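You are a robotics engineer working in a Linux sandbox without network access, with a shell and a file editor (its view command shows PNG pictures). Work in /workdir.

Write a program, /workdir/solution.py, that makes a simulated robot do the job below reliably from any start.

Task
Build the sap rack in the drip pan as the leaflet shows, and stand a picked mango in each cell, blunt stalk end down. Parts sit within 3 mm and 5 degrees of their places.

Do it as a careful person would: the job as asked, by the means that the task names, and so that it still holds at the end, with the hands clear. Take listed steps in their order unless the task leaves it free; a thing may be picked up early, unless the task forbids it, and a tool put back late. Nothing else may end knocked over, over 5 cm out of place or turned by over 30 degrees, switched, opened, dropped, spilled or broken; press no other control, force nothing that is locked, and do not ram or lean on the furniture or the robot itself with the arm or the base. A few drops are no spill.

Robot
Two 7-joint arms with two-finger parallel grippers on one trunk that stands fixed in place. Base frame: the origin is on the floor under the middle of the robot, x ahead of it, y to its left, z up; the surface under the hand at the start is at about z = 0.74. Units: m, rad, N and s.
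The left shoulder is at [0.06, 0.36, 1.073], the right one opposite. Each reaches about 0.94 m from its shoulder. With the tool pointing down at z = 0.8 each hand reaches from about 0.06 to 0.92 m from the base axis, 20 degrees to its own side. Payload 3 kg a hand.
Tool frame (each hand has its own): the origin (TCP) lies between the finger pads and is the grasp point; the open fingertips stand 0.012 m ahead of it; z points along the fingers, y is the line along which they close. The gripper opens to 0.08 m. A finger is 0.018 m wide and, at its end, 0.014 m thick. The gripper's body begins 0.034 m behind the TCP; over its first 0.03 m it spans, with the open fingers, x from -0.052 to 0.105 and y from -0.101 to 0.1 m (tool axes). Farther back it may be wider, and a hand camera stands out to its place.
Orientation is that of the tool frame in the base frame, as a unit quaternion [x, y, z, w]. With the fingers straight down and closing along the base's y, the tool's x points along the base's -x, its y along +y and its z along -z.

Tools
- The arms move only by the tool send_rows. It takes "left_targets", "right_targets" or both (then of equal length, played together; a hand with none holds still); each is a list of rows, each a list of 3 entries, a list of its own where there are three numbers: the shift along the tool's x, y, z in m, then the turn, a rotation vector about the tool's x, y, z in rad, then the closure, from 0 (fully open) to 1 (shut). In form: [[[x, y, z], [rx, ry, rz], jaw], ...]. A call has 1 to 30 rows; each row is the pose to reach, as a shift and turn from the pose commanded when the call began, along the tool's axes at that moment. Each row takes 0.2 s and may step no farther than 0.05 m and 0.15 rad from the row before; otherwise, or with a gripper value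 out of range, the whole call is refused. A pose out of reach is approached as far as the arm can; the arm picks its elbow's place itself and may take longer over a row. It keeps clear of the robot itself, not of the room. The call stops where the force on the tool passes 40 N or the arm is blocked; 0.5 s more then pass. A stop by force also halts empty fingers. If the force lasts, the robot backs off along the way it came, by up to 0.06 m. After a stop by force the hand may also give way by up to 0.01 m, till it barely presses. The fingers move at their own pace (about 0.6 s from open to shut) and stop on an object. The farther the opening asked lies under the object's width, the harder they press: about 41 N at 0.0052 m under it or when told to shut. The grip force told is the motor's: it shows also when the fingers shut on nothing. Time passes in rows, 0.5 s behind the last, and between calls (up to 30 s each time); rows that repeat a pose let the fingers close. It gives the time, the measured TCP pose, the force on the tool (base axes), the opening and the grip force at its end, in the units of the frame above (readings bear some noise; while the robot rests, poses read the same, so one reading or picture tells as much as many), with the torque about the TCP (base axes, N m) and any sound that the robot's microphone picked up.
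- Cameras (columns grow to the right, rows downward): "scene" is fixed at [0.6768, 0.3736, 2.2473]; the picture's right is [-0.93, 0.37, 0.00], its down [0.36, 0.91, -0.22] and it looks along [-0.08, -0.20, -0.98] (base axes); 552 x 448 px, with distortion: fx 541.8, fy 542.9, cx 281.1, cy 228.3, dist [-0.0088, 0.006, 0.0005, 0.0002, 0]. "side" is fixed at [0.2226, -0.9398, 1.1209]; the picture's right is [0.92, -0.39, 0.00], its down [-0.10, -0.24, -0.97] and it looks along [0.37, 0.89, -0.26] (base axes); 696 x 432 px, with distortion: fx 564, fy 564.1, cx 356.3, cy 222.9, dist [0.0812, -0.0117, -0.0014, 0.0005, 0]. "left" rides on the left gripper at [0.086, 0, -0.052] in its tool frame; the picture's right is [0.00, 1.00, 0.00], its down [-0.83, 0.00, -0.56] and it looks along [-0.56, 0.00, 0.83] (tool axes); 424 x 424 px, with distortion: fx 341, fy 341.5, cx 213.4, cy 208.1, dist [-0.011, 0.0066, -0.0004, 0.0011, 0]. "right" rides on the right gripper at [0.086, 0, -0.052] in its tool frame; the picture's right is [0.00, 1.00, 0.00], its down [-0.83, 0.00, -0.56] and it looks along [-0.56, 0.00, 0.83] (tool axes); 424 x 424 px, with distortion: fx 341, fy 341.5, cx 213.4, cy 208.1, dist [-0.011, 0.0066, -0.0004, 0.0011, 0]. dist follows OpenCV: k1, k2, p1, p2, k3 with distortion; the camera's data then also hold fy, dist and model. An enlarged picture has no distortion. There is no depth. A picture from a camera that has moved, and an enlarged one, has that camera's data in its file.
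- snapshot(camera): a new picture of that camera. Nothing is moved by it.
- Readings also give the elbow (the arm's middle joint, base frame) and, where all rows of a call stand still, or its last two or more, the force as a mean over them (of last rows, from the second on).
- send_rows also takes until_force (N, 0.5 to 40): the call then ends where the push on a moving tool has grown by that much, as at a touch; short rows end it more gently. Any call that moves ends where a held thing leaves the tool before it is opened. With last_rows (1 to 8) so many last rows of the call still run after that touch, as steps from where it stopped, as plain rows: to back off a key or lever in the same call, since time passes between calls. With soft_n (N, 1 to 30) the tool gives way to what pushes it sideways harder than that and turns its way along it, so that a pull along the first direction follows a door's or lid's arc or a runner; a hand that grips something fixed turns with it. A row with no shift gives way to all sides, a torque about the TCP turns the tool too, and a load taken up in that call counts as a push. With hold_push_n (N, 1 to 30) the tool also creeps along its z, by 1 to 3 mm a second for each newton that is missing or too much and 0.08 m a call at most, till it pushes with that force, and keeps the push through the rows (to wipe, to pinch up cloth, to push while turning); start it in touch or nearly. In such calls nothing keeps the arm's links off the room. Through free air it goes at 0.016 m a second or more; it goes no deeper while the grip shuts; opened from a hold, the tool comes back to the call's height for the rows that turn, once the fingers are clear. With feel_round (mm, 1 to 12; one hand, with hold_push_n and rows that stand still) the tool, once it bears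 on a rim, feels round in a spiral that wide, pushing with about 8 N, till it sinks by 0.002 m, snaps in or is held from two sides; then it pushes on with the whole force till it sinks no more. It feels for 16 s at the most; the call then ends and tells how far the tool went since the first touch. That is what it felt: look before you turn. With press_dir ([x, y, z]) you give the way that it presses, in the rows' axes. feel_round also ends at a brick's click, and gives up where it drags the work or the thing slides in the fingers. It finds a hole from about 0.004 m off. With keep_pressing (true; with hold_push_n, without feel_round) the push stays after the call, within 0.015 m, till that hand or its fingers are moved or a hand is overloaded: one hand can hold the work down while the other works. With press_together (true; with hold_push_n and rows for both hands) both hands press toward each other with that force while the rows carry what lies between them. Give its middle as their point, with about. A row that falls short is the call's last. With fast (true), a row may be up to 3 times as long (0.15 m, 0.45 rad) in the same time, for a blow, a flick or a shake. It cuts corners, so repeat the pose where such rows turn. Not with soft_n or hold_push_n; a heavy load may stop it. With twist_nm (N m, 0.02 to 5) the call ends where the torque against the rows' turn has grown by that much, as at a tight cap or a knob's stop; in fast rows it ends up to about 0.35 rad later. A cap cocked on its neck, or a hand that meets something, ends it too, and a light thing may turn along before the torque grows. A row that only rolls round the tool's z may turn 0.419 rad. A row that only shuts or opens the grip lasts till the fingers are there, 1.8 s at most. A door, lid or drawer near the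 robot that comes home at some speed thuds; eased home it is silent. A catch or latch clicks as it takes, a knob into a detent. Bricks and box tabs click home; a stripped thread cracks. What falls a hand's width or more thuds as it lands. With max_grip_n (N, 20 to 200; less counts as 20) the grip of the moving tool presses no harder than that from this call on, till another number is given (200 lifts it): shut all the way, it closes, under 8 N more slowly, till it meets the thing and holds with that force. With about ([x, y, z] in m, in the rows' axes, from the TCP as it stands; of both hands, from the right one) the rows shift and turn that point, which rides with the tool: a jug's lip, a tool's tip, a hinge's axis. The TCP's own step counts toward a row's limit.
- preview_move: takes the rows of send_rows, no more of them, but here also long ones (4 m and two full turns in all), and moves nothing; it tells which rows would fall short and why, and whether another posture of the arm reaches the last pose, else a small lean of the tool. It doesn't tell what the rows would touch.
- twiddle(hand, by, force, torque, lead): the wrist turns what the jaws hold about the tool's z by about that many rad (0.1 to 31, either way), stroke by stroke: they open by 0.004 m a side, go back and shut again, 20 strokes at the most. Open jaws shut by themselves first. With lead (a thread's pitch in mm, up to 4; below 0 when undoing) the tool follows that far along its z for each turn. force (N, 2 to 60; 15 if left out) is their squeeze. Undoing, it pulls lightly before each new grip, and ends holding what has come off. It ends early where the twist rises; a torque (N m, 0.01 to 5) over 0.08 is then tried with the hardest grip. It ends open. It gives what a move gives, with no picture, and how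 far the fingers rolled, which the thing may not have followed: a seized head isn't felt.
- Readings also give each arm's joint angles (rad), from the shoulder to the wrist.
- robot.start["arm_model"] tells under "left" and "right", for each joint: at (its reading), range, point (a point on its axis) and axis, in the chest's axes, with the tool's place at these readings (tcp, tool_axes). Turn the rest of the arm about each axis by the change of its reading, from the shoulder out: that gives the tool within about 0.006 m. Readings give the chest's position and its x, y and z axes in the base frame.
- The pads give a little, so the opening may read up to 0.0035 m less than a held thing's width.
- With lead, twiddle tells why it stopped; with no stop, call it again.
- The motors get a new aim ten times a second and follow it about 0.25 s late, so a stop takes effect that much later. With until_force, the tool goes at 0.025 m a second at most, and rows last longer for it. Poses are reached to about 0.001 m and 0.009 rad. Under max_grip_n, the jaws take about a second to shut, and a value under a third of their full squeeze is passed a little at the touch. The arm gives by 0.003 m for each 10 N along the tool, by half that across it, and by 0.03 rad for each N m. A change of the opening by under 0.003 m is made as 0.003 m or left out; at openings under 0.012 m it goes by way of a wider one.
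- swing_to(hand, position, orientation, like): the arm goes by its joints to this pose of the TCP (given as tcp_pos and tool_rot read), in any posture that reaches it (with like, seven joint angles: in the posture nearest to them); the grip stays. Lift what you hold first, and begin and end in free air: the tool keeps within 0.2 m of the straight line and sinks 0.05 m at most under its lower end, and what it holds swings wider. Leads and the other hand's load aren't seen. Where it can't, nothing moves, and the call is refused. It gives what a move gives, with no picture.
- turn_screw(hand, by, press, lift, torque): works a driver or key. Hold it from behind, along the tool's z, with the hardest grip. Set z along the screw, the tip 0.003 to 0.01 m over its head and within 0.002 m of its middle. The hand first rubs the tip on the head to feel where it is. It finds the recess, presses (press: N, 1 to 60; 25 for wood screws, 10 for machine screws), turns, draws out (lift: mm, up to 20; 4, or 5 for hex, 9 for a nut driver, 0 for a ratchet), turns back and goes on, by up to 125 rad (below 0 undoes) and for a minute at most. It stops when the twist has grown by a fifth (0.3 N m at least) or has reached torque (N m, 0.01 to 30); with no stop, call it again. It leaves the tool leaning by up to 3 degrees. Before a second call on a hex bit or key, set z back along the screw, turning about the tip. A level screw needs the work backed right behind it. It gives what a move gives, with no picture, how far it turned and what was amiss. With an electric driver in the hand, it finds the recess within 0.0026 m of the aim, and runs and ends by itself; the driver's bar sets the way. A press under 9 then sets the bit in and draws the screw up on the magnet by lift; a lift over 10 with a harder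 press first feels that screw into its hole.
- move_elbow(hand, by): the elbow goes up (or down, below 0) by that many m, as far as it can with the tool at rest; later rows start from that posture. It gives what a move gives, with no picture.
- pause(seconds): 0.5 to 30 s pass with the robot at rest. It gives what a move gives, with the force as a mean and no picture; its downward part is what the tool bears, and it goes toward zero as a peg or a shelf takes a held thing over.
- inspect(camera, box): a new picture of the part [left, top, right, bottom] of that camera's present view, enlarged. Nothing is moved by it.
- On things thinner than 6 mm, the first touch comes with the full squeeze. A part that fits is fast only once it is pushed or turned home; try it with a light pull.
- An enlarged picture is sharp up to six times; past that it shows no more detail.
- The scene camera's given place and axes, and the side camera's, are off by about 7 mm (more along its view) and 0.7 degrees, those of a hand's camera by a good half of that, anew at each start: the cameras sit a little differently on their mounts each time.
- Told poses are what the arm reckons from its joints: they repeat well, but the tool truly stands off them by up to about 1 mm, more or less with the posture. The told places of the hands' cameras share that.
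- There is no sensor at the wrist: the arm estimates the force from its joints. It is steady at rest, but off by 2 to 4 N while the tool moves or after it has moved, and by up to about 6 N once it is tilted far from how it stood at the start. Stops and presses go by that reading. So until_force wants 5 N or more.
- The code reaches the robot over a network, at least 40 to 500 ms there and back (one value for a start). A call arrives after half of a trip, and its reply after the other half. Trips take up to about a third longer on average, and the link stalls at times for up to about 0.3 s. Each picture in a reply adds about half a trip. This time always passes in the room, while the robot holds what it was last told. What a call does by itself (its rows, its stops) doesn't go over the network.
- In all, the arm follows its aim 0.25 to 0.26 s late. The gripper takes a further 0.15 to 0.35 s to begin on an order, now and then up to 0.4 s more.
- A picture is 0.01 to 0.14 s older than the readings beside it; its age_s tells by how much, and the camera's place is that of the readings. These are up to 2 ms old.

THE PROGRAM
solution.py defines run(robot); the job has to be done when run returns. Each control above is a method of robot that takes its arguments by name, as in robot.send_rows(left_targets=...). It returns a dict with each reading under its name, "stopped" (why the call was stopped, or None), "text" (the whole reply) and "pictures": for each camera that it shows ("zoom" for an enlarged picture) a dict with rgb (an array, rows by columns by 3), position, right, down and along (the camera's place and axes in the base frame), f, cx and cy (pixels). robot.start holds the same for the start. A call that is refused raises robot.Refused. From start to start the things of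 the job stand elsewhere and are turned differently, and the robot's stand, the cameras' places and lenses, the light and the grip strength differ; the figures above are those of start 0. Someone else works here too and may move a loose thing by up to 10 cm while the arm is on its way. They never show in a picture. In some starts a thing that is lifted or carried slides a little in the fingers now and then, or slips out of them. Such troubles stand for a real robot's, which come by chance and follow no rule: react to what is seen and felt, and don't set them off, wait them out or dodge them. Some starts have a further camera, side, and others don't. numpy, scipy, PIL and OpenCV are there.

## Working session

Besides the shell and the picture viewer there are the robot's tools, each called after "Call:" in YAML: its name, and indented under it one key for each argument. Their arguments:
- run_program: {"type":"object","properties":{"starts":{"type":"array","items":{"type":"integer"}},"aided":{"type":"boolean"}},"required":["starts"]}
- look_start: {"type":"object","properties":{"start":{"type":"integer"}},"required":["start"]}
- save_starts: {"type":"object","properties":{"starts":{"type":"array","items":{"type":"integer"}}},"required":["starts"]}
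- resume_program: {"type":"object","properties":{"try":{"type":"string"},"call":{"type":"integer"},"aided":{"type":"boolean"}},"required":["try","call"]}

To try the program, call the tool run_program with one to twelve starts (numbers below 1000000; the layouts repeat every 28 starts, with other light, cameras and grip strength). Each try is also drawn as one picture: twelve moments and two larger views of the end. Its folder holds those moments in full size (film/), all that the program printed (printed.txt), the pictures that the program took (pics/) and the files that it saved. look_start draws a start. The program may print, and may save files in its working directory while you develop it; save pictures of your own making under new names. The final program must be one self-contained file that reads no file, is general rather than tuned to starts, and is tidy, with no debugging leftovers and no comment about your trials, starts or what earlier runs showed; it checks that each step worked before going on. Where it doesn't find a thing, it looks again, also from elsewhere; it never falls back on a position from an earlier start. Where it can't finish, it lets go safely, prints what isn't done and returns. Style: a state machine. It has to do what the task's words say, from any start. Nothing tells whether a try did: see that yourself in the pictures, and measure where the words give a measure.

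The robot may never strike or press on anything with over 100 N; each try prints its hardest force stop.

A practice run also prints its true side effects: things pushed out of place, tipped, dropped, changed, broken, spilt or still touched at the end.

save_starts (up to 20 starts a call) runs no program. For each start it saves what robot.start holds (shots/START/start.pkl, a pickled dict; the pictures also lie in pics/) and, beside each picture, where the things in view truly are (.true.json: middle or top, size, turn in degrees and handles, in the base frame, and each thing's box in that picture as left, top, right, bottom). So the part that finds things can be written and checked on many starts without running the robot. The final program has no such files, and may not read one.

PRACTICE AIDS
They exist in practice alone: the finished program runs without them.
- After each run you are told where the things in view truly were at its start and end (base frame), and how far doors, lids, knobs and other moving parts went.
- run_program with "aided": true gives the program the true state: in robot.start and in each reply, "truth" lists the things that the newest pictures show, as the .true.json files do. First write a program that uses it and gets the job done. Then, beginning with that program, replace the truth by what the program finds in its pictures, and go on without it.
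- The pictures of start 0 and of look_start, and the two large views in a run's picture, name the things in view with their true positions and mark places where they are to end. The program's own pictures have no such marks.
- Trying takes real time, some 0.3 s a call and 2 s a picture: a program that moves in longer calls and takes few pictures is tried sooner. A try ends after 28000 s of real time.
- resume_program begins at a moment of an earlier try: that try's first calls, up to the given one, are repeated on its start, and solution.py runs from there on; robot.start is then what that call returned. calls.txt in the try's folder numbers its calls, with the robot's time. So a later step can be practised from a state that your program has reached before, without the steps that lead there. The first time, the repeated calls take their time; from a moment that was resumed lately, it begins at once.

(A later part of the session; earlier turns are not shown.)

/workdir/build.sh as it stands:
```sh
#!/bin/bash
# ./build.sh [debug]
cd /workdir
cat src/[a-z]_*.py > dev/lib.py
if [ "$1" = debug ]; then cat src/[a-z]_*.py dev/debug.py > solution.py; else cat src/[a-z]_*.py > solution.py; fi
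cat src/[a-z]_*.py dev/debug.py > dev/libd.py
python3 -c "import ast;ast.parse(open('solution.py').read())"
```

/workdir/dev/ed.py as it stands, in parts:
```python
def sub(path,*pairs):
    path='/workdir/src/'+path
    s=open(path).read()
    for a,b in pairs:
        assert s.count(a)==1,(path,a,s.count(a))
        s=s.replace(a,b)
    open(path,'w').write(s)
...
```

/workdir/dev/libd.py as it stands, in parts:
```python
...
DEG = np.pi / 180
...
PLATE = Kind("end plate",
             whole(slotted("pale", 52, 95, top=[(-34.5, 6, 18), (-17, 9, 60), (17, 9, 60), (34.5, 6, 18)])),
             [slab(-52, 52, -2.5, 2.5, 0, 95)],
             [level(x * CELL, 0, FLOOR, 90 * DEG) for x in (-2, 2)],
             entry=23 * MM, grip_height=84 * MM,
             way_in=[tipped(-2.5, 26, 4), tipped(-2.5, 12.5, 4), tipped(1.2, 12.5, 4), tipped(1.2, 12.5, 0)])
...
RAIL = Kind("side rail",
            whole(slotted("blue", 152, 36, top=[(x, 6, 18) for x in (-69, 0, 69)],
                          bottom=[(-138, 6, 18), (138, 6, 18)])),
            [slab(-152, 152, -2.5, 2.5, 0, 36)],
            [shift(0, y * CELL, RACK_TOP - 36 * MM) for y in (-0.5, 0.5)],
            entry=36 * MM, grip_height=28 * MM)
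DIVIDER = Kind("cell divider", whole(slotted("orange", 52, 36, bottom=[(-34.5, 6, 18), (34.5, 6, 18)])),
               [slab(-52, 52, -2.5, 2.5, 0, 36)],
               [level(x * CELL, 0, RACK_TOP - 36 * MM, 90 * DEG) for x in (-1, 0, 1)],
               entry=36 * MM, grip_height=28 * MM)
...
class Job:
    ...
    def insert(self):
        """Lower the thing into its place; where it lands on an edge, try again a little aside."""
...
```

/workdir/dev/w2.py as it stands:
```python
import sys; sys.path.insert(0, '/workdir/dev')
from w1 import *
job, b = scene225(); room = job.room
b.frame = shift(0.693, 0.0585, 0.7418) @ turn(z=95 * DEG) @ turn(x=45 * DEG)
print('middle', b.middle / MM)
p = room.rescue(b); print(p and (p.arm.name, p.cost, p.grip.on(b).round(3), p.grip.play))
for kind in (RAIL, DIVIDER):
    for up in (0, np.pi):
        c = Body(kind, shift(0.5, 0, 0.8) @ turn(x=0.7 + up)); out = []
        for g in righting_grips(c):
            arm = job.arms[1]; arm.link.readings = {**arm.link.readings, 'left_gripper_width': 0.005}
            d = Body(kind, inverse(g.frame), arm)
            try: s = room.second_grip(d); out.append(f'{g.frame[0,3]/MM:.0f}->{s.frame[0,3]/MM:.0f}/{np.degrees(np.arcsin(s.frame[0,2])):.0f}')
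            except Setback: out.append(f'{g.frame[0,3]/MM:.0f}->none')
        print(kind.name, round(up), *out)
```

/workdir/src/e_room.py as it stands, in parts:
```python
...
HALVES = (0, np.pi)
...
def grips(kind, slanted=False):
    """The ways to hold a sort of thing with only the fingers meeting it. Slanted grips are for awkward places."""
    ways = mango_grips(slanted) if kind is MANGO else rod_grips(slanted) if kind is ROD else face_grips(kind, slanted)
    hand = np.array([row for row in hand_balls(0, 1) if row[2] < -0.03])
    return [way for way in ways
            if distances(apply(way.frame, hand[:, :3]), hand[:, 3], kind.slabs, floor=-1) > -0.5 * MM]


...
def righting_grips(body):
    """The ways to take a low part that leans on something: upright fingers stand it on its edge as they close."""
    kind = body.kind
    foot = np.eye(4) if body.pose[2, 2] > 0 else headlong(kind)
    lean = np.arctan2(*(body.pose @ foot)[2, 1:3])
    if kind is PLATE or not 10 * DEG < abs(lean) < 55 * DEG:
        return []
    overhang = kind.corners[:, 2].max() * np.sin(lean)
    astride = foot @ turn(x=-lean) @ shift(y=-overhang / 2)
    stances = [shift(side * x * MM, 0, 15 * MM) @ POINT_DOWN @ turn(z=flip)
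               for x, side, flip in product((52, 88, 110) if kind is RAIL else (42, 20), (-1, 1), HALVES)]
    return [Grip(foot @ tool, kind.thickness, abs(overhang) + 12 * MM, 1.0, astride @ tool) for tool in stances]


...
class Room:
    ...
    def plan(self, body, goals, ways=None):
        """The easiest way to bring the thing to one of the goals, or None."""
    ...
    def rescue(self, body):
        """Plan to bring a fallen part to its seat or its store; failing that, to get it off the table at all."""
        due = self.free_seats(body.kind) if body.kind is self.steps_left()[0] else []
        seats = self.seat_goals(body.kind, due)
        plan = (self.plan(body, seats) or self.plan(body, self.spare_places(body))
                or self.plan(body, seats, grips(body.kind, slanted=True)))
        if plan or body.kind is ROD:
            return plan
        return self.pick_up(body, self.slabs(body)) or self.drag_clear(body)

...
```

```bash
cd /workdir && ./build.sh debug && cp runs/final_v3.py solution.py && python3 dev/w2.py; cat dev/w1.py | head -40; cat dev/rp.py; cat dev/chk.py
```

```text
middle [705.68  59.61 754.53]
('left', np.float64(1.156996564610987), array([[-0.09,  1.  , -0.  ,  0.7 ],
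       [ 1.  ,  0.09,  0.  ,  0.17],
       [ 0.  , -0.  , -1.  ,  0.76],
       [ 0.  ,  0.  ,  0.  ,  1.  ]]), np.float64(0.037455844122715715))
side rail 0 -52->none -52->none 52->none 52->none -88->44/-36 -88->44/-36 88->-44/36 88->-44/36 -110->44/-36 -110->44/-36 110->-44/36 110->-44/36
side rail 3 52->0/0 52->0/0 -52->0/0 -52->0/0 88->0/0 88->0/0 -88->0/0 -88->0/0 110->0/0 110->0/0 -110->0/0 -110->0/0
cell divider 0 -42->44/-60 -42->none 42->none 42->-44/60 -20->44/-60 -20->none 20->none 20->-44/60
cell divider 3 42->0/0 42->0/0 -42->0/0 -42->0/0 20->-44/12 20->-44/12 -20->44/-12 -20->44/-12
# offline: the scene of 066_start225 after the rail's fall
import sys; sys.path.insert(0, '/workdir/dev')
from feas import *
import glob
from types import SimpleNamespace as NS
from PIL import Image
def scene225():
    job, r = world(1); room = job.room; pan = room.pan
    for kind, n in ((PLATE, 2), (ROD, 2)):
        for i, b in enumerate(room.all(kind)): b.rebase(pan); b.frame = kind.seats[i]; b.seat = i
    a, b = room.all(RAIL); a.rebase(pan)
    a.seat = int(np.argmax([apply(pan.pose, f[:3, 3])[0] for f in RAIL.seats])); a.frame = RAIL.seats[a.seat]
    b.rebase(None)
    allf = sorted(glob.glob('runs/066_start225/pics/*_zoom.png'), key=lambda f: int(f.split('/')[-1].split('_')[0]))
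    def make(files, opening):
        arm = NS(mount=Arm.MOUNT, cast=np.zeros(2), opening=opening, other=NS(pose=shift(0, 0, 5), opening=0.08), MOUNT=Arm.MOUNT)
        pics = []
        for f in files:
            p = json.load(open(f[:-3] + 'json')); p['rgb'] = np.array(Image.open(f).convert('RGB')); pics.append(p)
        arm.cast = colour_cast(pics); views = []
        for p in pics:
            cam = pose(Rotation.from_matrix(np.array([p['right'], p['down'], p['along']]).T).as_matrix(), np.array(p['position']))
            arm.pose = cam @ inverse(Arm.MOUNT); views.append(View(p, arm))
        return views
    job.views = make(allf[:4], 0.05) + make(allf[4:8], 0.05)
    job.find_fixture(LEAFLET, TableMap(job.views))
    b.frame = shift(0.706, 0.06, 0.754) @ turn(z=95 * DEG) @ turn(y=-4.3 * DEG) @ turn(x=90 * DEG) @ shift(z=-18 * MM)
    return job, b
if __name__ == '__main__':
    job, b = scene225(); room = job.room
    print('leaflet', room.all(LEAFLET)[0].pose[:3, 3], 'rail z', b.corners[:, 2].min(), b.corners[:, 2].max())
    slabs = room.slabs(b)
    print('pick_up', room.pick_up(b, slabs) is not None, 'drag', room.drag_clear(b) is not None)
    arm = job.arms[1]
    for way in edge_grips(RAIL):
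        tool = way.on(b, 2.5 * MM)
        if tool[2, 2] > 0: continue
        balls = hand_balls(way.width + way.play, arm.side); c = apply(tool, balls[:, :3])
        d = {o.kind.name: min(distances(c + h * UP, balls[:, 3], o.slabs, floor=-1) for h in (0, .012, .025, .04, .06)) for o in room.bodies if o is not b}
        k = min(d, key=d.get)
# compact report of runs:  python3 dev/rp.py 023
import sys,glob,re
for d in sorted(sum((glob.glob(f'runs/{p}*') for p in sys.argv[1:]),[]),key=lambda d:(d[:8],int(d.split('start')[1]))):
    try: L=open(d+'/debug.txt').read().split('\n')
    except FileNotFoundError: print(d,'no debug'); continue
    out=[];state=''
    for l in L:
        n=re.match(r'\[(\d+)\]',l); n=n.group(1) if n else ''
        if '== ' in l: state=l.split()[2]
        if ' plan ' in l:
            m=re.search(r'plan (\w)\w+ (?:\w+ )?(\w+) seat (\w+) cost ([\d.]+) lean (-?\d+) x (-?\d+) camx (\S+) az (-?\d+)',l)
            out.append(f'{m[2][:3]}{m[3][0]}{m[1]}'+(f'({m[5]},{m[6]},{"up" if m[7][0]=="-" else "un"},az{m[8]})' if m[2]=='mango' else ''))
        elif 'SETBACK' in l: out.append(f'!![{n}]{l.split("SETBACK")[1][:60]}!!')
        elif 'REFUSED' in l: out.append(f'ref[{n}]')
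        elif 'stopped:' in l: out.append(f'~{state[:3]}')
        elif 'lean' in l and 'in pan' in l: out.append('L'+l.split('lean')[1].strip())
        elif 'OFFSEAT' in l: out.append(f'<[{n}]{l.split(chr(93),1)[1]}>')
        elif 'NOWATCH' in l: out.append('NOWATCH')
        elif 'Traceback' in l: out.append('CRASH')
        elif 'NOTE' in l: out.append(f'<[{n}]{l.split("NOTE")[1]}>')
        elif 'TRUTH' in l: out.append('T:'+','.join(re.findall(r'mango [^;]* (t\d+ h\d+)',l)))
        elif re.search(r'fit\d+ ',l) and state in('carry','insert'):
            m=re.search(r'fit(\d+) (?:\w+ )?(\w+) share ([\d.]+) moved \[([^]]*)\]',l); v=[float(x) for x in m[4].split()]
            if max(map(abs,v[:3]))>2.5 or max(map(abs,v[3:]))>4 or float(m[3])<(0.25 if m[2]=='rod' else 0.42): out.append(f'{{f{m[1]} {m[2][:3]} {m[3]} '+','.join(f'{x:.0f}' for x in v)+'}')
    print(d[5:],' '.join(out)); print()
# parts against their places, from the true end places as the run's reply gives them (mm, degrees)
import sys, numpy as np
for line in sys.stdin:
    if not line.strip(): continue
    name, pan, *parts = [p.split() for p in line.split('|')]
    px, py, yaw = map(float, pan); c, s = np.cos(np.radians(yaw)), np.sin(np.radians(yaw))
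    P = np.array([list(map(float, p)) for p in parts]); loc = (P[:, :2] - (px, py)) @ np.array([[c, -s], [s, c]])
    seats = [(x, 0, 792, 90) for x in (-138, 138)] + [(x, 0, 821.5, 90) for x in (-69, 0, 69)] + [(0, y, 784, 0) for y in (-17, 17)] + [(0, y, 821.5, 0) for y in (-34.5, 34.5)]
    used, worst, ang = set(), 0, 0
    for l, p in zip(loc, P):
        d = [np.linalg.norm(np.r_[l, p[2]] - q[:3]) + 1000 * (abs((p[3] - yaw - q[3] + 90) % 180 - 90) > 20) for q in seats]; i = int(np.argmin(d)); used.add(i)
        worst = max(worst, d[i]); ang = max(ang, abs((p[3] - yaw - seats[i][3] + 90) % 180 - 90))
    print(name[0], 'seats filled', len(used), f'worst {worst:.1f} mm {ang:.0f} deg')
```

```bash
cd /workdir && python3 - <<'E'
import sys; sys.path.insert(0,'/workdir/dev')
from ed import *
sub('e_room.py',
 ("    if kind is PLATE or not 10 * DEG < abs(lean) < 55 * DEG:", "    if kind not in (RAIL, DIVIDER) or not 10 * DEG < abs(lean) < 55 * DEG:"),
 ("product((52, 88, 110) if kind is RAIL else (42, 20), (-1, 1), HALVES)", "product((88, 110) if kind is RAIL else (20, 42), (-1, 1), HALVES)"),
 ("or self.plan(body, seats, grips(body.kind, slanted=True)))", "or self.plan(body, seats, grips(body.kind, slanted=True) + righting_grips(body)))"))
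E
./build.sh debug && python3 dev/w2.py && (cat dev/libd.py dev/sab.py; echo "SAB_KINDS=[PLATE,RAIL,DIVIDER]; SAB_MODES=['way','way','way','goal']; SAB_SEED=1") > solution.py
```

```text
middle [705.68  59.61 754.53]
('left', np.float64(1.5215028672120976), array([[-0.09,  1.  , -0.  ,  0.7 ],
       [ 1.  ,  0.09,  0.  ,  0.17],
       [ 0.  , -0.  , -1.  ,  0.76],
       [ 0.  ,  0.  ,  0.  ,  1.  ]]), np.float64(0.037455844122715715))
side rail 0 -88->44/-36 -88->44/-36 88->-44/36 88->-44/36 -110->44/-36 -110->44/-36 110->-44/36 110->-44/36
side rail 3 88->0/0 88->0/0 -88->0/0 -88->0/0 110->0/0 110->0/0 -110->0/0 -110->0/0
cell divider 0 -20->44/-60 -20->none 20->none 20->-44/60 -42->44/-60 -42->none 42->none 42->-44/60
cell divider 3 20->-44/12 20->-44/12 -20->44/-12 -20->44/-12 42->0/0 42->0/0 -42->0/0 -42->0/0
```

Call:
run_program:
  starts: [230,231,232,233,234,235,236,237,238,239,240,241]
  aided: true

```text
start 230: the program ran to its end; ended at 1693 s after 944 calls; force stops 0; side effects: none; picture: runs/071_start230/film.png
truly, at the start (base frame, m): drip pan middle [0.63, 0.054, 0.753], turned 157.0 degrees; end plate middle [0.663, -0.257, 0.795], turned 1.0 degrees; end plate middle [0.664, -0.299, 0.795], turned 1.0 degrees; cell divider middle [0.66, -0.132, 0.766], turned 1.0 degrees; cell divider middle [0.661, -0.173, 0.766], turned 1.0 degrees; cell divider middle [0.662, -0.215, 0.766], turned 1.0 degrees; bearer rod middle [0.724, 0.407, 0.761], turned -72.0 degrees; side rail middle [0.804, 0.434, 0.766], turned -72.0 degrees; bearer rod middle [0.763, 0.42, 0.761], turned -72.0 degrees; side rail middle [0.844, 0.447, 0.766], turned -72.0 degrees; picked mango middle [0.808, -0.168, 0.763], turned -8.0 degrees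; picked mango middle [0.853, -0.261, 0.763], turned 4.0 degrees; picked mango middle [0.811, -0.378, 0.763], turned -24.0 degrees; picked mango middle [0.885, 0.062, 0.763], turned -94.0 degrees; plate stand middle [0.662, -0.215, 0.75], turned -89.0 degrees; rail rest middle [0.784, 0.427, 0.751], turned -72.0 degrees
truly, at the end (base frame, m): drip pan middle [0.63, 0.054, 0.753], turned 157.0 degrees; end plate middle [0.504, 0.109, 0.792], turned 67.0 degrees; end plate middle [0.757, 0.0, 0.792], turned 66.0 degrees; cell divider middle [0.694, 0.027, 0.822], turned -113.0 degrees; cell divider middle [0.567, 0.082, 0.822], turned -113.0 degrees; cell divider middle [0.631, 0.054, 0.822], turned -113.0 degrees; bearer rod middle [0.623, 0.038, 0.784], turned -23.0 degrees; side rail middle [0.644, 0.086, 0.821], turned -23.0 degrees; bearer rod middle [0.638, 0.07, 0.784], turned -23.0 degrees; side rail middle [0.617, 0.022, 0.822], turned 157.0 degrees; picked mango middle [0.662, 0.043, 0.838], turned -60.0 degrees; picked mango middle [0.729, 0.021, 0.838], turned -85.0 degrees; picked mango middle [0.53, 0.091, 0.841], turned 44.0 degrees; picked mango middle [0.594, 0.071, 0.838], turned -13.0 degrees
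carry: the end plate has slipped out of the fingers
carry: the side rail has slipped out of the fingers
carry: the cell divider has slipped out of the fingers
The rack is built and the mangoes stand in it.

start 231: the program ran to its end; ended at 1724 s after 851 calls; force stops 0; side effects: none; picture: runs/071_start231/film.png
truly, at the start (base frame, m): drip pan middle [0.468, 0.022, 0.753], turned -153.0 degrees; end plate middle [0.468, -0.321, 0.795], turned -28.0 degrees; end plate middle [0.449, -0.358, 0.795], turned -28.0 degrees; cell divider middle [0.528, -0.211, 0.766], turned -28.0 degrees; cell divider middle [0.508, -0.248, 0.766], turned -28.0 degrees; cell divider middle [0.488, -0.284, 0.766], turned -28.0 degrees; bearer rod middle [0.445, 0.321, 0.761], turned -82.0 degrees; side rail middle [0.529, 0.333, 0.766], turned -82.0 degrees; bearer rod middle [0.487, 0.327, 0.761], turned -82.0 degrees; side rail middle [0.571, 0.339, 0.766], turned -82.0 degrees; picked mango middle [0.73, -0.141, 0.763], turned 20.0 degrees; picked mango middle [0.783, -0.28, 0.763], turned -4.0 degrees; picked mango middle [0.721, -0.377, 0.763], turned -13.0 degrees; picked mango middle [0.717, 0.092, 0.763], turned -72.0 degrees; rail rest middle [0.508, 0.33, 0.751], turned -82.0 degrees; plate stand middle [0.488, -0.284, 0.75], turned -118.0 degrees
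truly, at the end (base frame, m): drip pan middle [0.468, 0.022, 0.753], turned -153.0 degrees; end plate middle [0.345, -0.04, 0.792], turned 117.0 degrees; end plate middle [0.592, 0.084, 0.792], turned -63.0 degrees; cell divider middle [0.407, -0.009, 0.822], turned -63.0 degrees; cell divider middle [0.53, 0.053, 0.822], turned -63.0 degrees; cell divider middle [0.468, 0.022, 0.822], turned -63.0 degrees; bearer rod middle [0.461, 0.038, 0.784], turned -153.0 degrees; side rail middle [0.484, -0.009, 0.821], turned -153.0 degrees; bearer rod middle [0.476, 0.006, 0.784], turned -153.0 degrees; side rail middle [0.453, 0.053, 0.822], turned 27.0 degrees; picked mango middle [0.501, 0.038, 0.838], turned -136.0 degrees; picked mango middle [0.378, -0.025, 0.838], turned -176.0 degrees; picked mango middle [0.443, 0.008, 0.838], turned -145.0 degrees; picked mango middle [0.56, 0.073, 0.841], turned -65.0 degrees
carry: the end plate has slipped out of the fingers
grasp: a thing has slipped out of the fingers
carry: the side rail has slipped out of the fingers
carry: the cell divider has slipped out of the fingers
The rack is built and the mangoes stand in it.

start 232: the program ran to its end; ended at 1324 s after 815 calls; force stops 0; side effects: none; picture: runs/071_start232/film.png
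truly, at the start (base frame, m): drip pan middle [0.66, 0.108, 0.753], turned -82.0 degrees; end plate middle [0.542, -0.276, 0.795], turned -32.0 degrees; end plate middle [0.52, -0.311, 0.795], turned -32.0 degrees; cell divider middle [0.609, -0.169, 0.766], turned -32.0 degrees; cell divider middle [0.587, -0.204, 0.766], turned -32.0 degrees; cell divider middle [0.565, -0.24, 0.766], turned -32.0 degrees; bearer rod middle [0.629, 0.499, 0.761], turned -108.0 degrees; side rail middle [0.709, 0.473, 0.766], turned -108.0 degrees; bearer rod middle [0.669, 0.486, 0.761], turned -108.0 degrees; side rail middle [0.749, 0.46, 0.766], turned -108.0 degrees; picked mango middle [0.795, -0.14, 0.763], turned 6.0 degrees; picked mango middle [0.766, -0.218, 0.763], turned 0.0 degrees; picked mango middle [0.854, -0.326, 0.763], turned -32.0 degrees; picked mango middle [0.83, 0.033, 0.763], turned -109.0 degrees; plate stand middle [0.565, -0.24, 0.75], turned -122.0 degrees; rail rest middle [0.689, 0.479, 0.751], turned -108.0 degrees
truly, at the end (base frame, m): drip pan middle [0.66, 0.108, 0.753], turned -82.0 degrees; end plate middle [0.679, -0.029, 0.792], turned 8.0 degrees; end plate middle [0.641, 0.245, 0.792], turned -172.0 degrees; cell divider middle [0.66, 0.108, 0.821], turned -172.0 degrees; cell divider middle [0.669, 0.04, 0.821], turned 8.0 degrees; cell divider middle [0.651, 0.176, 0.821], turned 8.0 degrees; bearer rod middle [0.678, 0.11, 0.784], turned -82.0 degrees; side rail middle [0.694, 0.113, 0.821], turned 98.0 degrees; bearer rod middle [0.643, 0.105, 0.784], turned -82.0 degrees; side rail middle [0.626, 0.103, 0.821], turned 98.0 degrees; picked mango middle [0.675, 0.005, 0.84], turned 8.0 degrees; picked mango middle [0.647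, 0.206, 0.838], turned 92.0 degrees; picked mango middle [0.668, 0.073, 0.839], turned -53.0 degrees; picked mango middle [0.659, 0.14, 0.839], turned -39.0 degrees
carry: the end plate has slipped out of the fingers
carry: the side rail has slipped out of the fingers
carry: the cell divider has slipped out of the fingers
The rack is built and the mangoes stand in it.

start 233: the program ran to its end; ended at 1157 s after 684 calls; force stops 0; side effects: none; picture: runs/071_start233/film.png
truly, at the start (base frame, m): drip pan middle [0.521, 0.115, 0.753], turned 129.0 degrees; end plate middle [0.576, -0.269, 0.795], turned -1.0 degrees; end plate middle [0.575, -0.311, 0.795], turned -1.0 degrees; cell divider middle [0.578, -0.143, 0.766], turned -1.0 degrees; cell divider middle [0.578, -0.185, 0.766], turned -1.0 degrees; cell divider middle [0.577, -0.227, 0.766], turned -1.0 degrees; bearer rod middle [0.728, 0.347, 0.761], turned -85.0 degrees; side rail middle [0.812, 0.355, 0.766], turned -85.0 degrees; bearer rod middle [0.769, 0.351, 0.761], turned -85.0 degrees; side rail middle [0.854, 0.359, 0.766], turned -85.0 degrees; picked mango middle [0.852, -0.102, 0.763], turned -3.0 degrees; picked mango middle [0.819, -0.206, 0.763], turned -8.0 degrees; picked mango middle [0.829, -0.333, 0.763], turned 17.0 degrees; picked mango middle [0.859, 0.09, 0.763], turned -68.0 degrees; plate stand middle [0.577, -0.227, 0.75], turned -91.0 degrees
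truly, at the end (base frame, m): drip pan middle [0.521, 0.115, 0.753], turned 129.0 degrees; end plate middle [0.434, 0.223, 0.792], turned 39.0 degrees; end plate middle [0.608, 0.008, 0.792], turned 39.0 degrees; cell divider middle [0.565, 0.061, 0.821], turned 39.0 degrees; cell divider middle [0.521, 0.115, 0.821], turned 39.0 degrees; cell divider middle [0.478, 0.169, 0.821], turned 39.0 degrees; bearer rod middle [0.535, 0.126, 0.784], turned -51.0 degrees; side rail middle [0.548, 0.137, 0.821], turned -51.0 degrees; bearer rod middle [0.507, 0.104, 0.784], turned -51.0 degrees; side rail middle [0.494, 0.093, 0.821], turned -51.0 degrees; picked mango middle [0.545, 0.089, 0.84], turned 16.0 degrees; picked mango middle [0.461, 0.197, 0.839], turned -129.0 degrees; picked mango middle [0.59, 0.037, 0.841], turned -145.0 degrees; picked mango middle [0.501, 0.143, 0.84], turned 14.0 degrees
carry: the end plate has slipped out of the fingers
carry: the side rail has slipped out of the fingers
carry: the cell divider has slipped out of the fingers
The rack is built and the mangoes stand in it.

start 234: the program ran to its end; ended at 949 s after 521 calls; force stops 0; side effects: none; picture: runs/071_start234/film.png
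truly, at the start (base frame, m): drip pan middle [0.51, 0.015, 0.753], turned -38.0 degrees; end plate middle [0.543, -0.372, 0.795], turned 12.0 degrees; end plate middle [0.552, -0.413, 0.795], turned 12.0 degrees; cell divider middle [0.517, -0.248, 0.766], turned 12.0 degrees; cell divider middle [0.525, -0.289, 0.766], turned 12.0 degrees; cell divider middle [0.534, -0.331, 0.766], turned 12.0 degrees; bearer rod middle [0.624, 0.33, 0.761], turned -72.0 degrees; side rail middle [0.704, 0.356, 0.766], turned -72.0 degrees; bearer rod middle [0.664, 0.343, 0.761], turned -72.0 degrees; side rail middle [0.744, 0.369, 0.766], turned -72.0 degrees; picked mango middle [0.714, -0.228, 0.763], turned 16.0 degrees; picked mango middle [0.717, -0.325, 0.763], turned 1.0 degrees; picked mango middle [0.699, -0.465, 0.763], turned 23.0 degrees; picked mango middle [0.758, -0.02, 0.763], turned -52.0 degrees; rail rest middle [0.684, 0.349, 0.751], turned -72.0 degrees; plate stand middle [0.534, -0.331, 0.75], turned -78.0 degrees
truly, at the end (base frame, m): drip pan middle [0.51, 0.015, 0.753], turned -38.0 degrees; end plate middle [0.619, -0.07, 0.792], turned 52.0 degrees; end plate middle [0.481, 0.007, 0.798], turned 44.0 degrees; cell divider middle [0.517, -0.248, 0.766], turned 12.0 degrees; cell divider middle [0.525, -0.289, 0.766], turned 12.0 degrees; cell divider middle [0.534, -0.331, 0.766], turned 12.0 degrees; bearer rod middle [0.624, 0.33, 0.761], turned -72.0 degrees; side rail middle [0.704, 0.356, 0.766], turned -72.0 degrees; bearer rod middle [0.664, 0.343, 0.761], turned -72.0 degrees; side rail middle [0.744, 0.369, 0.766], turned -72.0 degrees; picked mango middle [0.714, -0.228, 0.763], turned 16.0 degrees; picked mango middle [0.717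, -0.325, 0.763], turned 1.0 degrees; picked mango middle [0.699, -0.465, 0.763], turned 23.0 degrees; picked mango middle [0.758, -0.02, 0.763], turned -52.0 degrees
carry: the end plate has slipped out of the fingers
choose: one end plate is missing
choose: one end plate is missing
choose: one end plate is missing
choose: one end plate is missing
choose: one end plate is missing
choose: one end plate is missing
choose: there is no way to bring the next end plate to the rack
choose: one end plate is missing
choose: one end plate is missing
choose: there is no way to bring the next end plate to the rack
choose: one end plate is missing
choose: one end plate is missing
Not seen in place: end plate, bearer rod, bearer rod, side rail, side rail, cell divider, cell divider, cell divider, mango, mango, mango, mango.

start 235: the program ran to its end; ended at 2139 s after 1129 calls; force stops 0; side effects: none; picture: runs/071_start235/film.png
truly, at the start (base frame, m): drip pan middle [0.467, 0.12, 0.753], turned 162.0 degrees; end plate middle [0.479, -0.209, 0.795], turned 4.0 degrees; end plate middle [0.482, -0.251, 0.795], turned 4.0 degrees; cell divider middle [0.471, -0.083, 0.766], turned 4.0 degrees; cell divider middle [0.473, -0.125, 0.766], turned 4.0 degrees; cell divider middle [0.476, -0.167, 0.766], turned 4.0 degrees; bearer rod middle [0.542, 0.478, 0.761], turned -112.0 degrees; side rail middle [0.621, 0.445, 0.766], turned -112.0 degrees; bearer rod middle [0.581, 0.462, 0.761], turned -112.0 degrees; side rail middle [0.659, 0.429, 0.766], turned -112.0 degrees; picked mango middle [0.643, -0.076, 0.763], turned 3.0 degrees; picked mango middle [0.713, -0.182, 0.763], turned 26.0 degrees; picked mango middle [0.584, -0.357, 0.763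], turned -13.0 degrees; picked mango middle [0.733, 0.159, 0.763], turned -108.0 degrees; plate stand middle [0.476, -0.167, 0.75], turned -86.0 degrees; rail rest middle [0.601, 0.453, 0.751], turned -112.0 degrees
truly, at the end (base frame, m): drip pan middle [0.467, 0.12, 0.753], turned 162.0 degrees; end plate middle [0.335, 0.163, 0.792], turned 72.0 degrees; end plate middle [0.598, 0.077, 0.792], turned 72.0 degrees; cell divider middle [0.401, 0.141, 0.821], turned -108.0 degrees; cell divider middle [0.467, 0.12, 0.821], turned 72.0 degrees; cell divider middle [0.533, 0.099, 0.821], turned -108.0 degrees; bearer rod middle [0.461, 0.103, 0.784], turned -18.0 degrees; side rail middle [0.478, 0.153, 0.821], turned -18.0 degrees; bearer rod middle [0.472, 0.137, 0.784], turned -18.0 degrees; side rail middle [0.456, 0.087, 0.821], turned -18.0 degrees; picked mango middle [0.436, 0.137, 0.84], turned -110.0 degrees; picked mango middle [0.57, 0.092, 0.841], turned -100.0 degrees; picked mango middle [0.501, 0.112, 0.84], turned -14.0 degrees; picked mango middle [0.369, 0.153, 0.838], turned -17.0 degrees
carry: the end plate has slipped out of the fingers
grasp: a thing has slipped out of the fingers
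grasp: a thing has slipped out of the fingers
carry: the side rail has slipped out of the fingers
carry: the cell divider has slipped out of the fingers
grasp: a thing has slipped out of the fingers
carry: a thing has slipped out of the fingers
The rack is built and the mangoes stand in it.

start 236: the program ran to its end; ended at 1407 s after 678 calls; force stops 0; side effects: none; picture: runs/071_start236/film.png
truly, at the start (base frame, m): drip pan middle [0.593, 0.043, 0.753], turned -97.0 degrees; end plate middle [0.548, -0.332, 0.795], turned 31.0 degrees; end plate middle [0.569, -0.369, 0.795], turned 31.0 degrees; cell divider middle [0.484, -0.224, 0.766], turned 31.0 degrees; cell divider middle [0.505, -0.26, 0.766], turned 31.0 degrees; cell divider middle [0.526, -0.296, 0.766], turned 31.0 degrees; bearer rod middle [0.508, 0.451, 0.761], turned -100.0 degrees; side rail middle [0.591, 0.436, 0.766], turned -100.0 degrees; bearer rod middle [0.549, 0.444, 0.761], turned -100.0 degrees; side rail middle [0.632, 0.429, 0.766], turned -100.0 degrees; picked mango middle [0.774, -0.174, 0.763], turned -6.0 degrees; picked mango middle [0.79, -0.283, 0.763], turned 2.0 degrees; picked mango middle [0.706, -0.41, 0.763], turned -8.0 degrees; picked mango middle [0.754, -0.047, 0.763], turned -67.0 degrees; rail rest middle [0.57, 0.44, 0.751], turned -100.0 degrees; plate stand middle [0.526, -0.296, 0.75], turned -59.0 degrees
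truly, at the end (base frame, m): drip pan middle [0.593, 0.043, 0.753], turned -97.0 degrees; end plate middle [0.61, 0.181, 0.792], turned 173.0 degrees; end plate middle [0.645, -0.024, 0.758], turned -121.0 degrees; cell divider middle [0.454, -0.246, 0.766], turned 41.0 degrees; cell divider middle [0.484, -0.276, 0.766], turned 41.0 degrees; cell divider middle [0.511, -0.308, 0.766], turned 41.0 degrees; bearer rod middle [0.508, 0.451, 0.761], turned -100.0 degrees; side rail middle [0.591, 0.436, 0.766], turned -100.0 degrees; bearer rod middle [0.549, 0.444, 0.761], turned -100.0 degrees; side rail middle [0.632, 0.429, 0.766], turned -100.0 degrees; picked mango middle [0.774, -0.174, 0.763], turned -6.0 degrees; picked mango middle [0.79, -0.283, 0.763], turned 2.0 degrees; picked mango middle [0.706, -0.41, 0.763], turned -8.0 degrees; picked mango middle [0.754, -0.047, 0.763], turned -67.0 degrees
carry: the end plate has slipped out of the fingers
grasp: a thing has slipped out of the fingers
choose: one end plate is missing
choose: one end plate is missing
grasp: the right hand did not get to its goal: stopped in row 1 (right hand): the force on the tool changed by as much as was asked; the commanded pose now lies on the row's line, as far along as the tool got
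grasp: the right hand did not get to its goal: stopped in row 1 (right hand): the force on the tool changed by as much as was asked; the commanded pose now lies on the row's line, as far along as the tool got
choose: one end plate is missing
choose: one end plate is missing
choose: one end plate is missing
choose: one end plate is missing
hand_over: a thing has slipped out of the fingers
choose: one end plate is missing
choose: one end plate is missing
Not seen in place: end plate, bearer rod, bearer rod, side rail, side rail, cell divider, cell divider, cell divider, mango, mango, mango, mango.

start 237: the program ran to its end; ended at 1282 s after 703 calls; force stops 0; side effects: none; picture: runs/071_start237/film.png
truly, at the start (base frame, m): drip pan middle [0.493, 0.007, 0.753], turned 164.0 degrees; end plate middle [0.439, -0.285, 0.795], turned 24.0 degrees; end plate middle [0.457, -0.323, 0.795], turned 24.0 degrees; cell divider middle [0.388, -0.17, 0.766], turned 24.0 degrees; cell divider middle [0.405, -0.208, 0.766], turned 24.0 degrees; cell divider middle [0.422, -0.246, 0.766], turned 24.0 degrees; bearer rod middle [0.556, 0.293, 0.761], turned -94.0 degrees; side rail middle [0.641, 0.288, 0.766], turned -94.0 degrees; bearer rod middle [0.598, 0.291, 0.761], turned -94.0 degrees; side rail middle [0.683, 0.285, 0.766], turned -94.0 degrees; picked mango middle [0.611, -0.188, 0.763], turned -13.0 degrees; picked mango middle [0.608, -0.316, 0.763], turned 4.0 degrees; picked mango middle [0.701, -0.423, 0.763], turned 26.0 degrees; picked mango middle [0.733, -0.041, 0.763], turned -94.0 degrees; rail rest middle [0.62, 0.289, 0.751], turned -94.0 degrees; plate stand middle [0.422, -0.246, 0.75], turned -66.0 degrees
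truly, at the end (base frame, m): drip pan middle [0.493, 0.007, 0.753], turned 164.0 degrees; end plate middle [0.36, 0.044, 0.792], turned -106.0 degrees; end plate middle [0.626, -0.031, 0.792], turned 74.0 degrees; cell divider middle [0.493, 0.007, 0.821], turned 74.0 degrees; cell divider middle [0.56, -0.012, 0.821], turned 74.0 degrees; cell divider middle [0.426, 0.026, 0.821], turned 74.0 degrees; bearer rod middle [0.499, 0.023, 0.784], turned -16.0 degrees; side rail middle [0.502, 0.04, 0.821], turned -16.0 degrees; bearer rod middle [0.49, -0.011, 0.784], turned -16.0 degrees; side rail middle [0.484, -0.027, 0.821], turned -16.0 degrees; picked mango middle [0.454, 0.019, 0.839], turned 0.0 degrees; picked mango middle [0.396, 0.042, 0.84], turned -130.0 degrees; picked mango middle [0.524, 0.0, 0.839], turned 1.0 degrees; picked mango middle [0.599, -0.019, 0.841], turned 175.0 degrees
carry: the end plate has slipped out of the fingers
carry: the side rail has slipped out of the fingers
carry: the cell divider has slipped out of the fingers
The rack is built and the mangoes stand in it.

start 238: the program ran to its end; ended at 1517 s after 835 calls; force stops 0; side effects: none; picture: runs/071_start238/film.png
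truly, at the start (base frame, m): drip pan middle [0.405, 0.096, 0.753], turned -140.0 degrees; end plate middle [0.505, -0.257, 0.795], turned 2.0 degrees; end plate middle [0.506, -0.299, 0.795], turned 2.0 degrees; cell divider middle [0.501, -0.131, 0.766], turned 2.0 degrees; cell divider middle [0.502, -0.173, 0.766], turned 2.0 degrees; cell divider middle [0.504, -0.215, 0.766], turned 2.0 degrees; bearer rod middle [0.455, 0.462, 0.761], turned -99.0 degrees; side rail middle [0.538, 0.449, 0.766], turned -99.0 degrees; bearer rod middle [0.496, 0.456, 0.761], turned -99.0 degrees; side rail middle [0.58, 0.442, 0.766], turned -99.0 degrees; picked mango middle [0.767, -0.119, 0.763], turned 5.0 degrees; picked mango middle [0.753, -0.211, 0.763], turned 5.0 degrees; picked mango middle [0.784, -0.299, 0.763], turned -2.0 degrees; picked mango middle [0.735, 0.138, 0.763], turned -120.0 degrees; rail rest middle [0.518, 0.452, 0.751], turned -99.0 degrees; plate stand middle [0.504, -0.215, 0.75], turned -88.0 degrees
truly, at the end (base frame, m): drip pan middle [0.405, 0.096, 0.753], turned -140.0 degrees; end plate middle [0.51, 0.187, 0.792], turned 131.0 degrees; end plate middle [0.301, 0.006, 0.792], turned 131.0 degrees; cell divider middle [0.353, 0.051, 0.822], turned 131.0 degrees; cell divider middle [0.406, 0.096, 0.822], turned -49.0 degrees; cell divider middle [0.458, 0.142, 0.822], turned -50.0 degrees; bearer rod middle [0.417, 0.083, 0.784], turned -139.0 degrees; side rail middle [0.383, 0.123, 0.822], turned -139.0 degrees; bearer rod middle [0.394, 0.11, 0.784], turned -139.0 degrees; side rail middle [0.428, 0.07, 0.821], turned -139.0 degrees; picked mango middle [0.382, 0.074, 0.838], turned -155.0 degrees; picked mango middle [0.482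, 0.175, 0.837], turned -76.0 degrees; picked mango middle [0.436, 0.122, 0.838], turned -147.0 degrees; picked mango middle [0.33, 0.028, 0.838], turned 162.0 degrees
carry: the end plate has slipped out of the fingers
carry: the side rail has slipped out of the fingers
carry: the cell divider has slipped out of the fingers
The rack is built and the mangoes stand in it.

start 239: the program ran to its end; ended at 1384 s after 835 calls; force stops 0; side effects: none; picture: runs/071_start239/film.png
truly, at the start (base frame, m): drip pan middle [0.57, 0.044, 0.753], turned 156.0 degrees; end plate middle [0.617, -0.297, 0.795], turned 25.0 degrees; end plate middle [0.635, -0.335, 0.795], turned 25.0 degrees; cell divider middle [0.564, -0.183, 0.766], turned 25.0 degrees; cell divider middle [0.582, -0.221, 0.766], turned 25.0 degrees; cell divider middle [0.6, -0.259, 0.766], turned 25.0 degrees; bearer rod middle [0.705, 0.336, 0.761], turned -75.0 degrees; side rail middle [0.787, 0.359, 0.766], turned -75.0 degrees; bearer rod middle [0.746, 0.347, 0.761], turned -75.0 degrees; side rail middle [0.827, 0.37, 0.766], turned -75.0 degrees; picked mango middle [0.8, -0.192, 0.763], turned -29.0 degrees; picked mango middle [0.82, -0.305, 0.763], turned 0.0 degrees; picked mango middle [0.883, -0.413, 0.763], turned 25.0 degrees; picked mango middle [0.831, 0.019, 0.763], turned -80.0 degrees; plate stand middle [0.6, -0.259, 0.75], turned -65.0 degrees; rail rest middle [0.766, 0.353, 0.751], turned -75.0 degrees
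truly, at the end (base frame, m): drip pan middle [0.57, 0.044, 0.753], turned 156.0 degrees; end plate middle [0.444, 0.1, 0.792], turned 66.0 degrees; end plate middle [0.696, -0.011, 0.792], turned 66.0 degrees; cell divider middle [0.57, 0.044, 0.821], turned 66.0 degrees; cell divider middle [0.634, 0.017, 0.821], turned 66.0 degrees; cell divider middle [0.507, 0.072, 0.821], turned -114.0 degrees; bearer rod middle [0.564, 0.028, 0.784], turned -24.0 degrees; side rail middle [0.584, 0.076, 0.821], turned -24.0 degrees; bearer rod middle [0.577, 0.06, 0.784], turned -24.0 degrees; side rail middle [0.556, 0.013, 0.821], turned -24.0 degrees; picked mango middle [0.599, 0.034, 0.837], turned -43.0 degrees; picked mango middle [0.477, 0.088, 0.839], turned 34.0 degrees; picked mango middle [0.537, 0.061, 0.839], turned -9.0 degrees; picked mango middle [0.666, 0.005, 0.838], turned -96.0 degrees
carry: the end plate has slipped out of the fingers
carry: the side rail has slipped out of the fingers
carry: the cell divider has slipped out of the fingers
grasp: a thing has slipped out of the fingers
The rack is built and the mangoes stand in it.

start 240: the program ran to its end; ended at 1361 s after 812 calls; force stops 0; side effects: none; picture: runs/071_start240/film.png
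truly, at the start (base frame, m): drip pan middle [0.545, 0.026, 0.753], turned -81.0 degrees; end plate middle [0.558, -0.349, 0.795], turned -7.0 degrees; end plate middle [0.553, -0.391, 0.795], turned -7.0 degrees; cell divider middle [0.574, -0.224, 0.766], turned -7.0 degrees; cell divider middle [0.569, -0.266, 0.766], turned -7.0 degrees; cell divider middle [0.563, -0.307, 0.766], turned -7.0 degrees; bearer rod middle [0.641, 0.365, 0.761], turned -97.0 degrees; side rail middle [0.725, 0.355, 0.766], turned -97.0 degrees; bearer rod middle [0.683, 0.36, 0.761], turned -97.0 degrees; side rail middle [0.767, 0.351, 0.766], turned -97.0 degrees; picked mango middle [0.731, -0.149, 0.763], turned -15.0 degrees; picked mango middle [0.724, -0.274, 0.763], turned -8.0 degrees; picked mango middle [0.806, -0.386, 0.763], turned -31.0 degrees; picked mango middle [0.727, -0.004, 0.763], turned -92.0 degrees; plate stand middle [0.563, -0.307, 0.75], turned -97.0 degrees; rail rest middle [0.704, 0.358, 0.751], turned -97.0 degrees
truly, at the end (base frame, m): drip pan middle [0.545, 0.026, 0.753], turned -81.0 degrees; end plate middle [0.522, 0.162, 0.792], turned 10.0 degrees; end plate middle [0.568, -0.11, 0.792], turned 10.0 degrees; cell divider middle [0.556, -0.042, 0.821], turned -171.0 degrees; cell divider middle [0.544, 0.026, 0.821], turned -170.0 degrees; cell divider middle [0.533, 0.094, 0.821], turned -170.0 degrees; bearer rod middle [0.528, 0.022, 0.784], turned -81.0 degrees; side rail middle [0.579, 0.032, 0.821], turned -81.0 degrees; bearer rod middle [0.562, 0.029, 0.784], turned -81.0 degrees; side rail middle [0.511, 0.02, 0.821], turned 99.0 degrees; picked mango middle [0.528, 0.133, 0.838], turned -89.0 degrees; picked mango middle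 [0.551, -0.005, 0.839], turned -69.0 degrees; picked mango middle [0.564, -0.073, 0.839], turned -72.0 degrees; picked mango middle [0.541, 0.06, 0.84], turned -5.0 degrees
carry: the end plate has slipped out of the fingers
grasp: a thing has slipped out of the fingers
carry: the side rail has slipped out of the fingers
carry: the cell divider has slipped out of the fingers
The rack is built and the mangoes stand in it.

start 241: the program ran to its end; ended at 1415 s after 815 calls; force stops 0; side effects: none; picture: runs/071_start241/film.png
truly, at the start (base frame, m): drip pan middle [0.539, 0.119, 0.753], turned -167.0 degrees; end plate middle [0.485, -0.179, 0.795], turned 20.0 degrees; end plate middle [0.499, -0.219, 0.795], turned 20.0 degrees; cell divider middle [0.442, -0.061, 0.766], turned 20.0 degrees; cell divider middle [0.456, -0.1, 0.766], turned 20.0 degrees; cell divider middle [0.471, -0.14, 0.766], turned 20.0 degrees; bearer rod middle [0.61, 0.48, 0.761], turned -110.0 degrees; side rail middle [0.689, 0.451, 0.766], turned -110.0 degrees; bearer rod middle [0.649, 0.466, 0.761], turned -110.0 degrees; side rail middle [0.729, 0.436, 0.766], turned -110.0 degrees; picked mango middle [0.643, -0.125, 0.763], turned 2.0 degrees; picked mango middle [0.818, -0.127, 0.763], turned 0.0 degrees; picked mango middle [0.7, -0.276, 0.763], turned 31.0 degrees; picked mango middle [0.774, -0.005, 0.763], turned -93.0 degrees; plate stand middle [0.471, -0.14, 0.75], turned -70.0 degrees; rail rest middle [0.669, 0.458, 0.751], turned -110.0 degrees
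truly, at the end (base frame, m): drip pan middle [0.539, 0.119, 0.753], turned -167.0 degrees; end plate middle [0.405, 0.088, 0.792], turned 103.0 degrees; end plate middle [0.674, 0.149, 0.792], turned 103.0 degrees; cell divider middle [0.607, 0.134, 0.822], turned 103.0 degrees; cell divider middle [0.539, 0.119, 0.821], turned -77.0 degrees; cell divider middle [0.472, 0.104, 0.821], turned 103.0 degrees; bearer rod middle [0.544, 0.101, 0.784], turned 13.0 degrees; side rail middle [0.547, 0.085, 0.821], turned -167.0 degrees; bearer rod middle [0.535, 0.136, 0.784], turned 13.0 degrees; side rail middle [0.532, 0.152, 0.821], turned -167.0 degrees; picked mango middle [0.635, 0.14, 0.838], turned 29.0 degrees; picked mango middle [0.508, 0.111, 0.839], turned -145.0 degrees; picked mango middle [0.579, 0.126, 0.839], turned -151.0 degrees; picked mango middle [0.438, 0.095, 0.84], turned -78.0 degrees
carry: the end plate has slipped out of the fingers
carry: the side rail has slipped out of the fingers
carry: the cell divider has slipped out of the fingers
The rack is built and the mangoes stand in it.
```

```bash
cd /workdir; python3 dev/rp.py 071_start234 071_start236 | cut -c1-2500; grep TRUTH runs/071_start23[46]/debug.txt | cut -c1-300; ls runs/071_start234 runs/071_start234/dbg | head -30; ls runs/071_start234/pics | wc -l
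```

```text
071_start234 pla0r pla1r <[101] SABOTAGE end plate way> <[105] lies [([619, -70, 792], 0), ([481, 7, 798], 8)]> !![105] the end plate has slipped out of the fingers!! !![138] one end plate is missing!! !![173] one end plate is missing!! !![208] one end plate is missing!! !![241] one end plate is missing!! !![276] one end plate is missing!! !![311] one end plate is missing!! !![344] there is no way to bring the next end plate to the rack!! !![379] one end plate is missing!! !![414] one end plate is missing!! !![447] there is no way to bring the next end plate to the rack!! !![482] one end plate is missing!! !![517] one end plate is missing!! T:t6 h62,t6 h62,t6 h62,t6 h62

071_start236 pla0r <[58] SABOTAGE end plate goal> <[64] lies [([548, -332, 795], 0), ([567, -148, 756], 106)]> !![64] the end plate has slipped out of the fingers!! <[98] rescue right end plate cost 0.3> <[114] lost send_rows [ 586. -152.  868.] > !![114] a thing has slipped out of the fingers!! pla1r !![194] one end plate is missing!! !![228] one end plate is missing!! <[260] rescue right end plate cost 7.0> ~gra ~gra ~gra !![274] the right hand did not get to its goal: stopped in row 1 (r!! <[310] rescue right end plate cost 8.2> ~gra ~gra ~gra !![322] the right hand did not get to its goal: stopped in row 1 (r!! !![357] one end plate is missing!! plaNl ~dra !![428] one end plate is missing!! !![462] one end plate is missing!! !![496] one end plate is missing!! plaNr ~dra <[571] rescue left end plate cost 1.4> <[604] lost send_rows [ 476.  -68. 1111.] thud> !![604] a thing has slipped out of the fingers!! !![641] one end plate is missing!! !![675] one end plate is missing!! T:t6 h62,t6 h62,t6 h62,t6 h62

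runs/071_start234/debug.txt:[519] TRUTH plate [138   0  52] y90 t0 h95; plate [-18 -24  58] y82 t8 h109; divider [ 167 -203   26] y50 t0 h36; divider [ 199 -230   26] y50 t0 h36; divider [ 232 -258   26] y50 t0 h36; rod [-104  318   21] y-34 t9 h16; rail [-57 388  26] y-34 t0 h36; rod [-81 353  21] 
runs/071_start236/debug.txt:[676] TRUTH plate [-139    0   52] y-90 t0 h95; plate [60 60 18] y-24 t81 h28; divider [ 304 -103   26] y138 t0 h36; divider [330 -69  26] y138 t0 h36; divider [358 -39  26] y138 t0 h36; rod [-395 -134   21] y-3 t9 h16; rail [-390  -50   26] y-3 t0 h36; rod [-393  -93   2
runs/071_start234:
calls.txt
dbg
debug.txt
film
film.png
fits.pkl
log.pkl
pics
printed.txt
solution.py

runs/071_start234/dbg:
043.png
044.png
045.png
046.png
085.png
086.png
087.png
088.png
089.png
090.png
091.png
092.png
093.png
094.png
095.png
096.png
097.png
346
```

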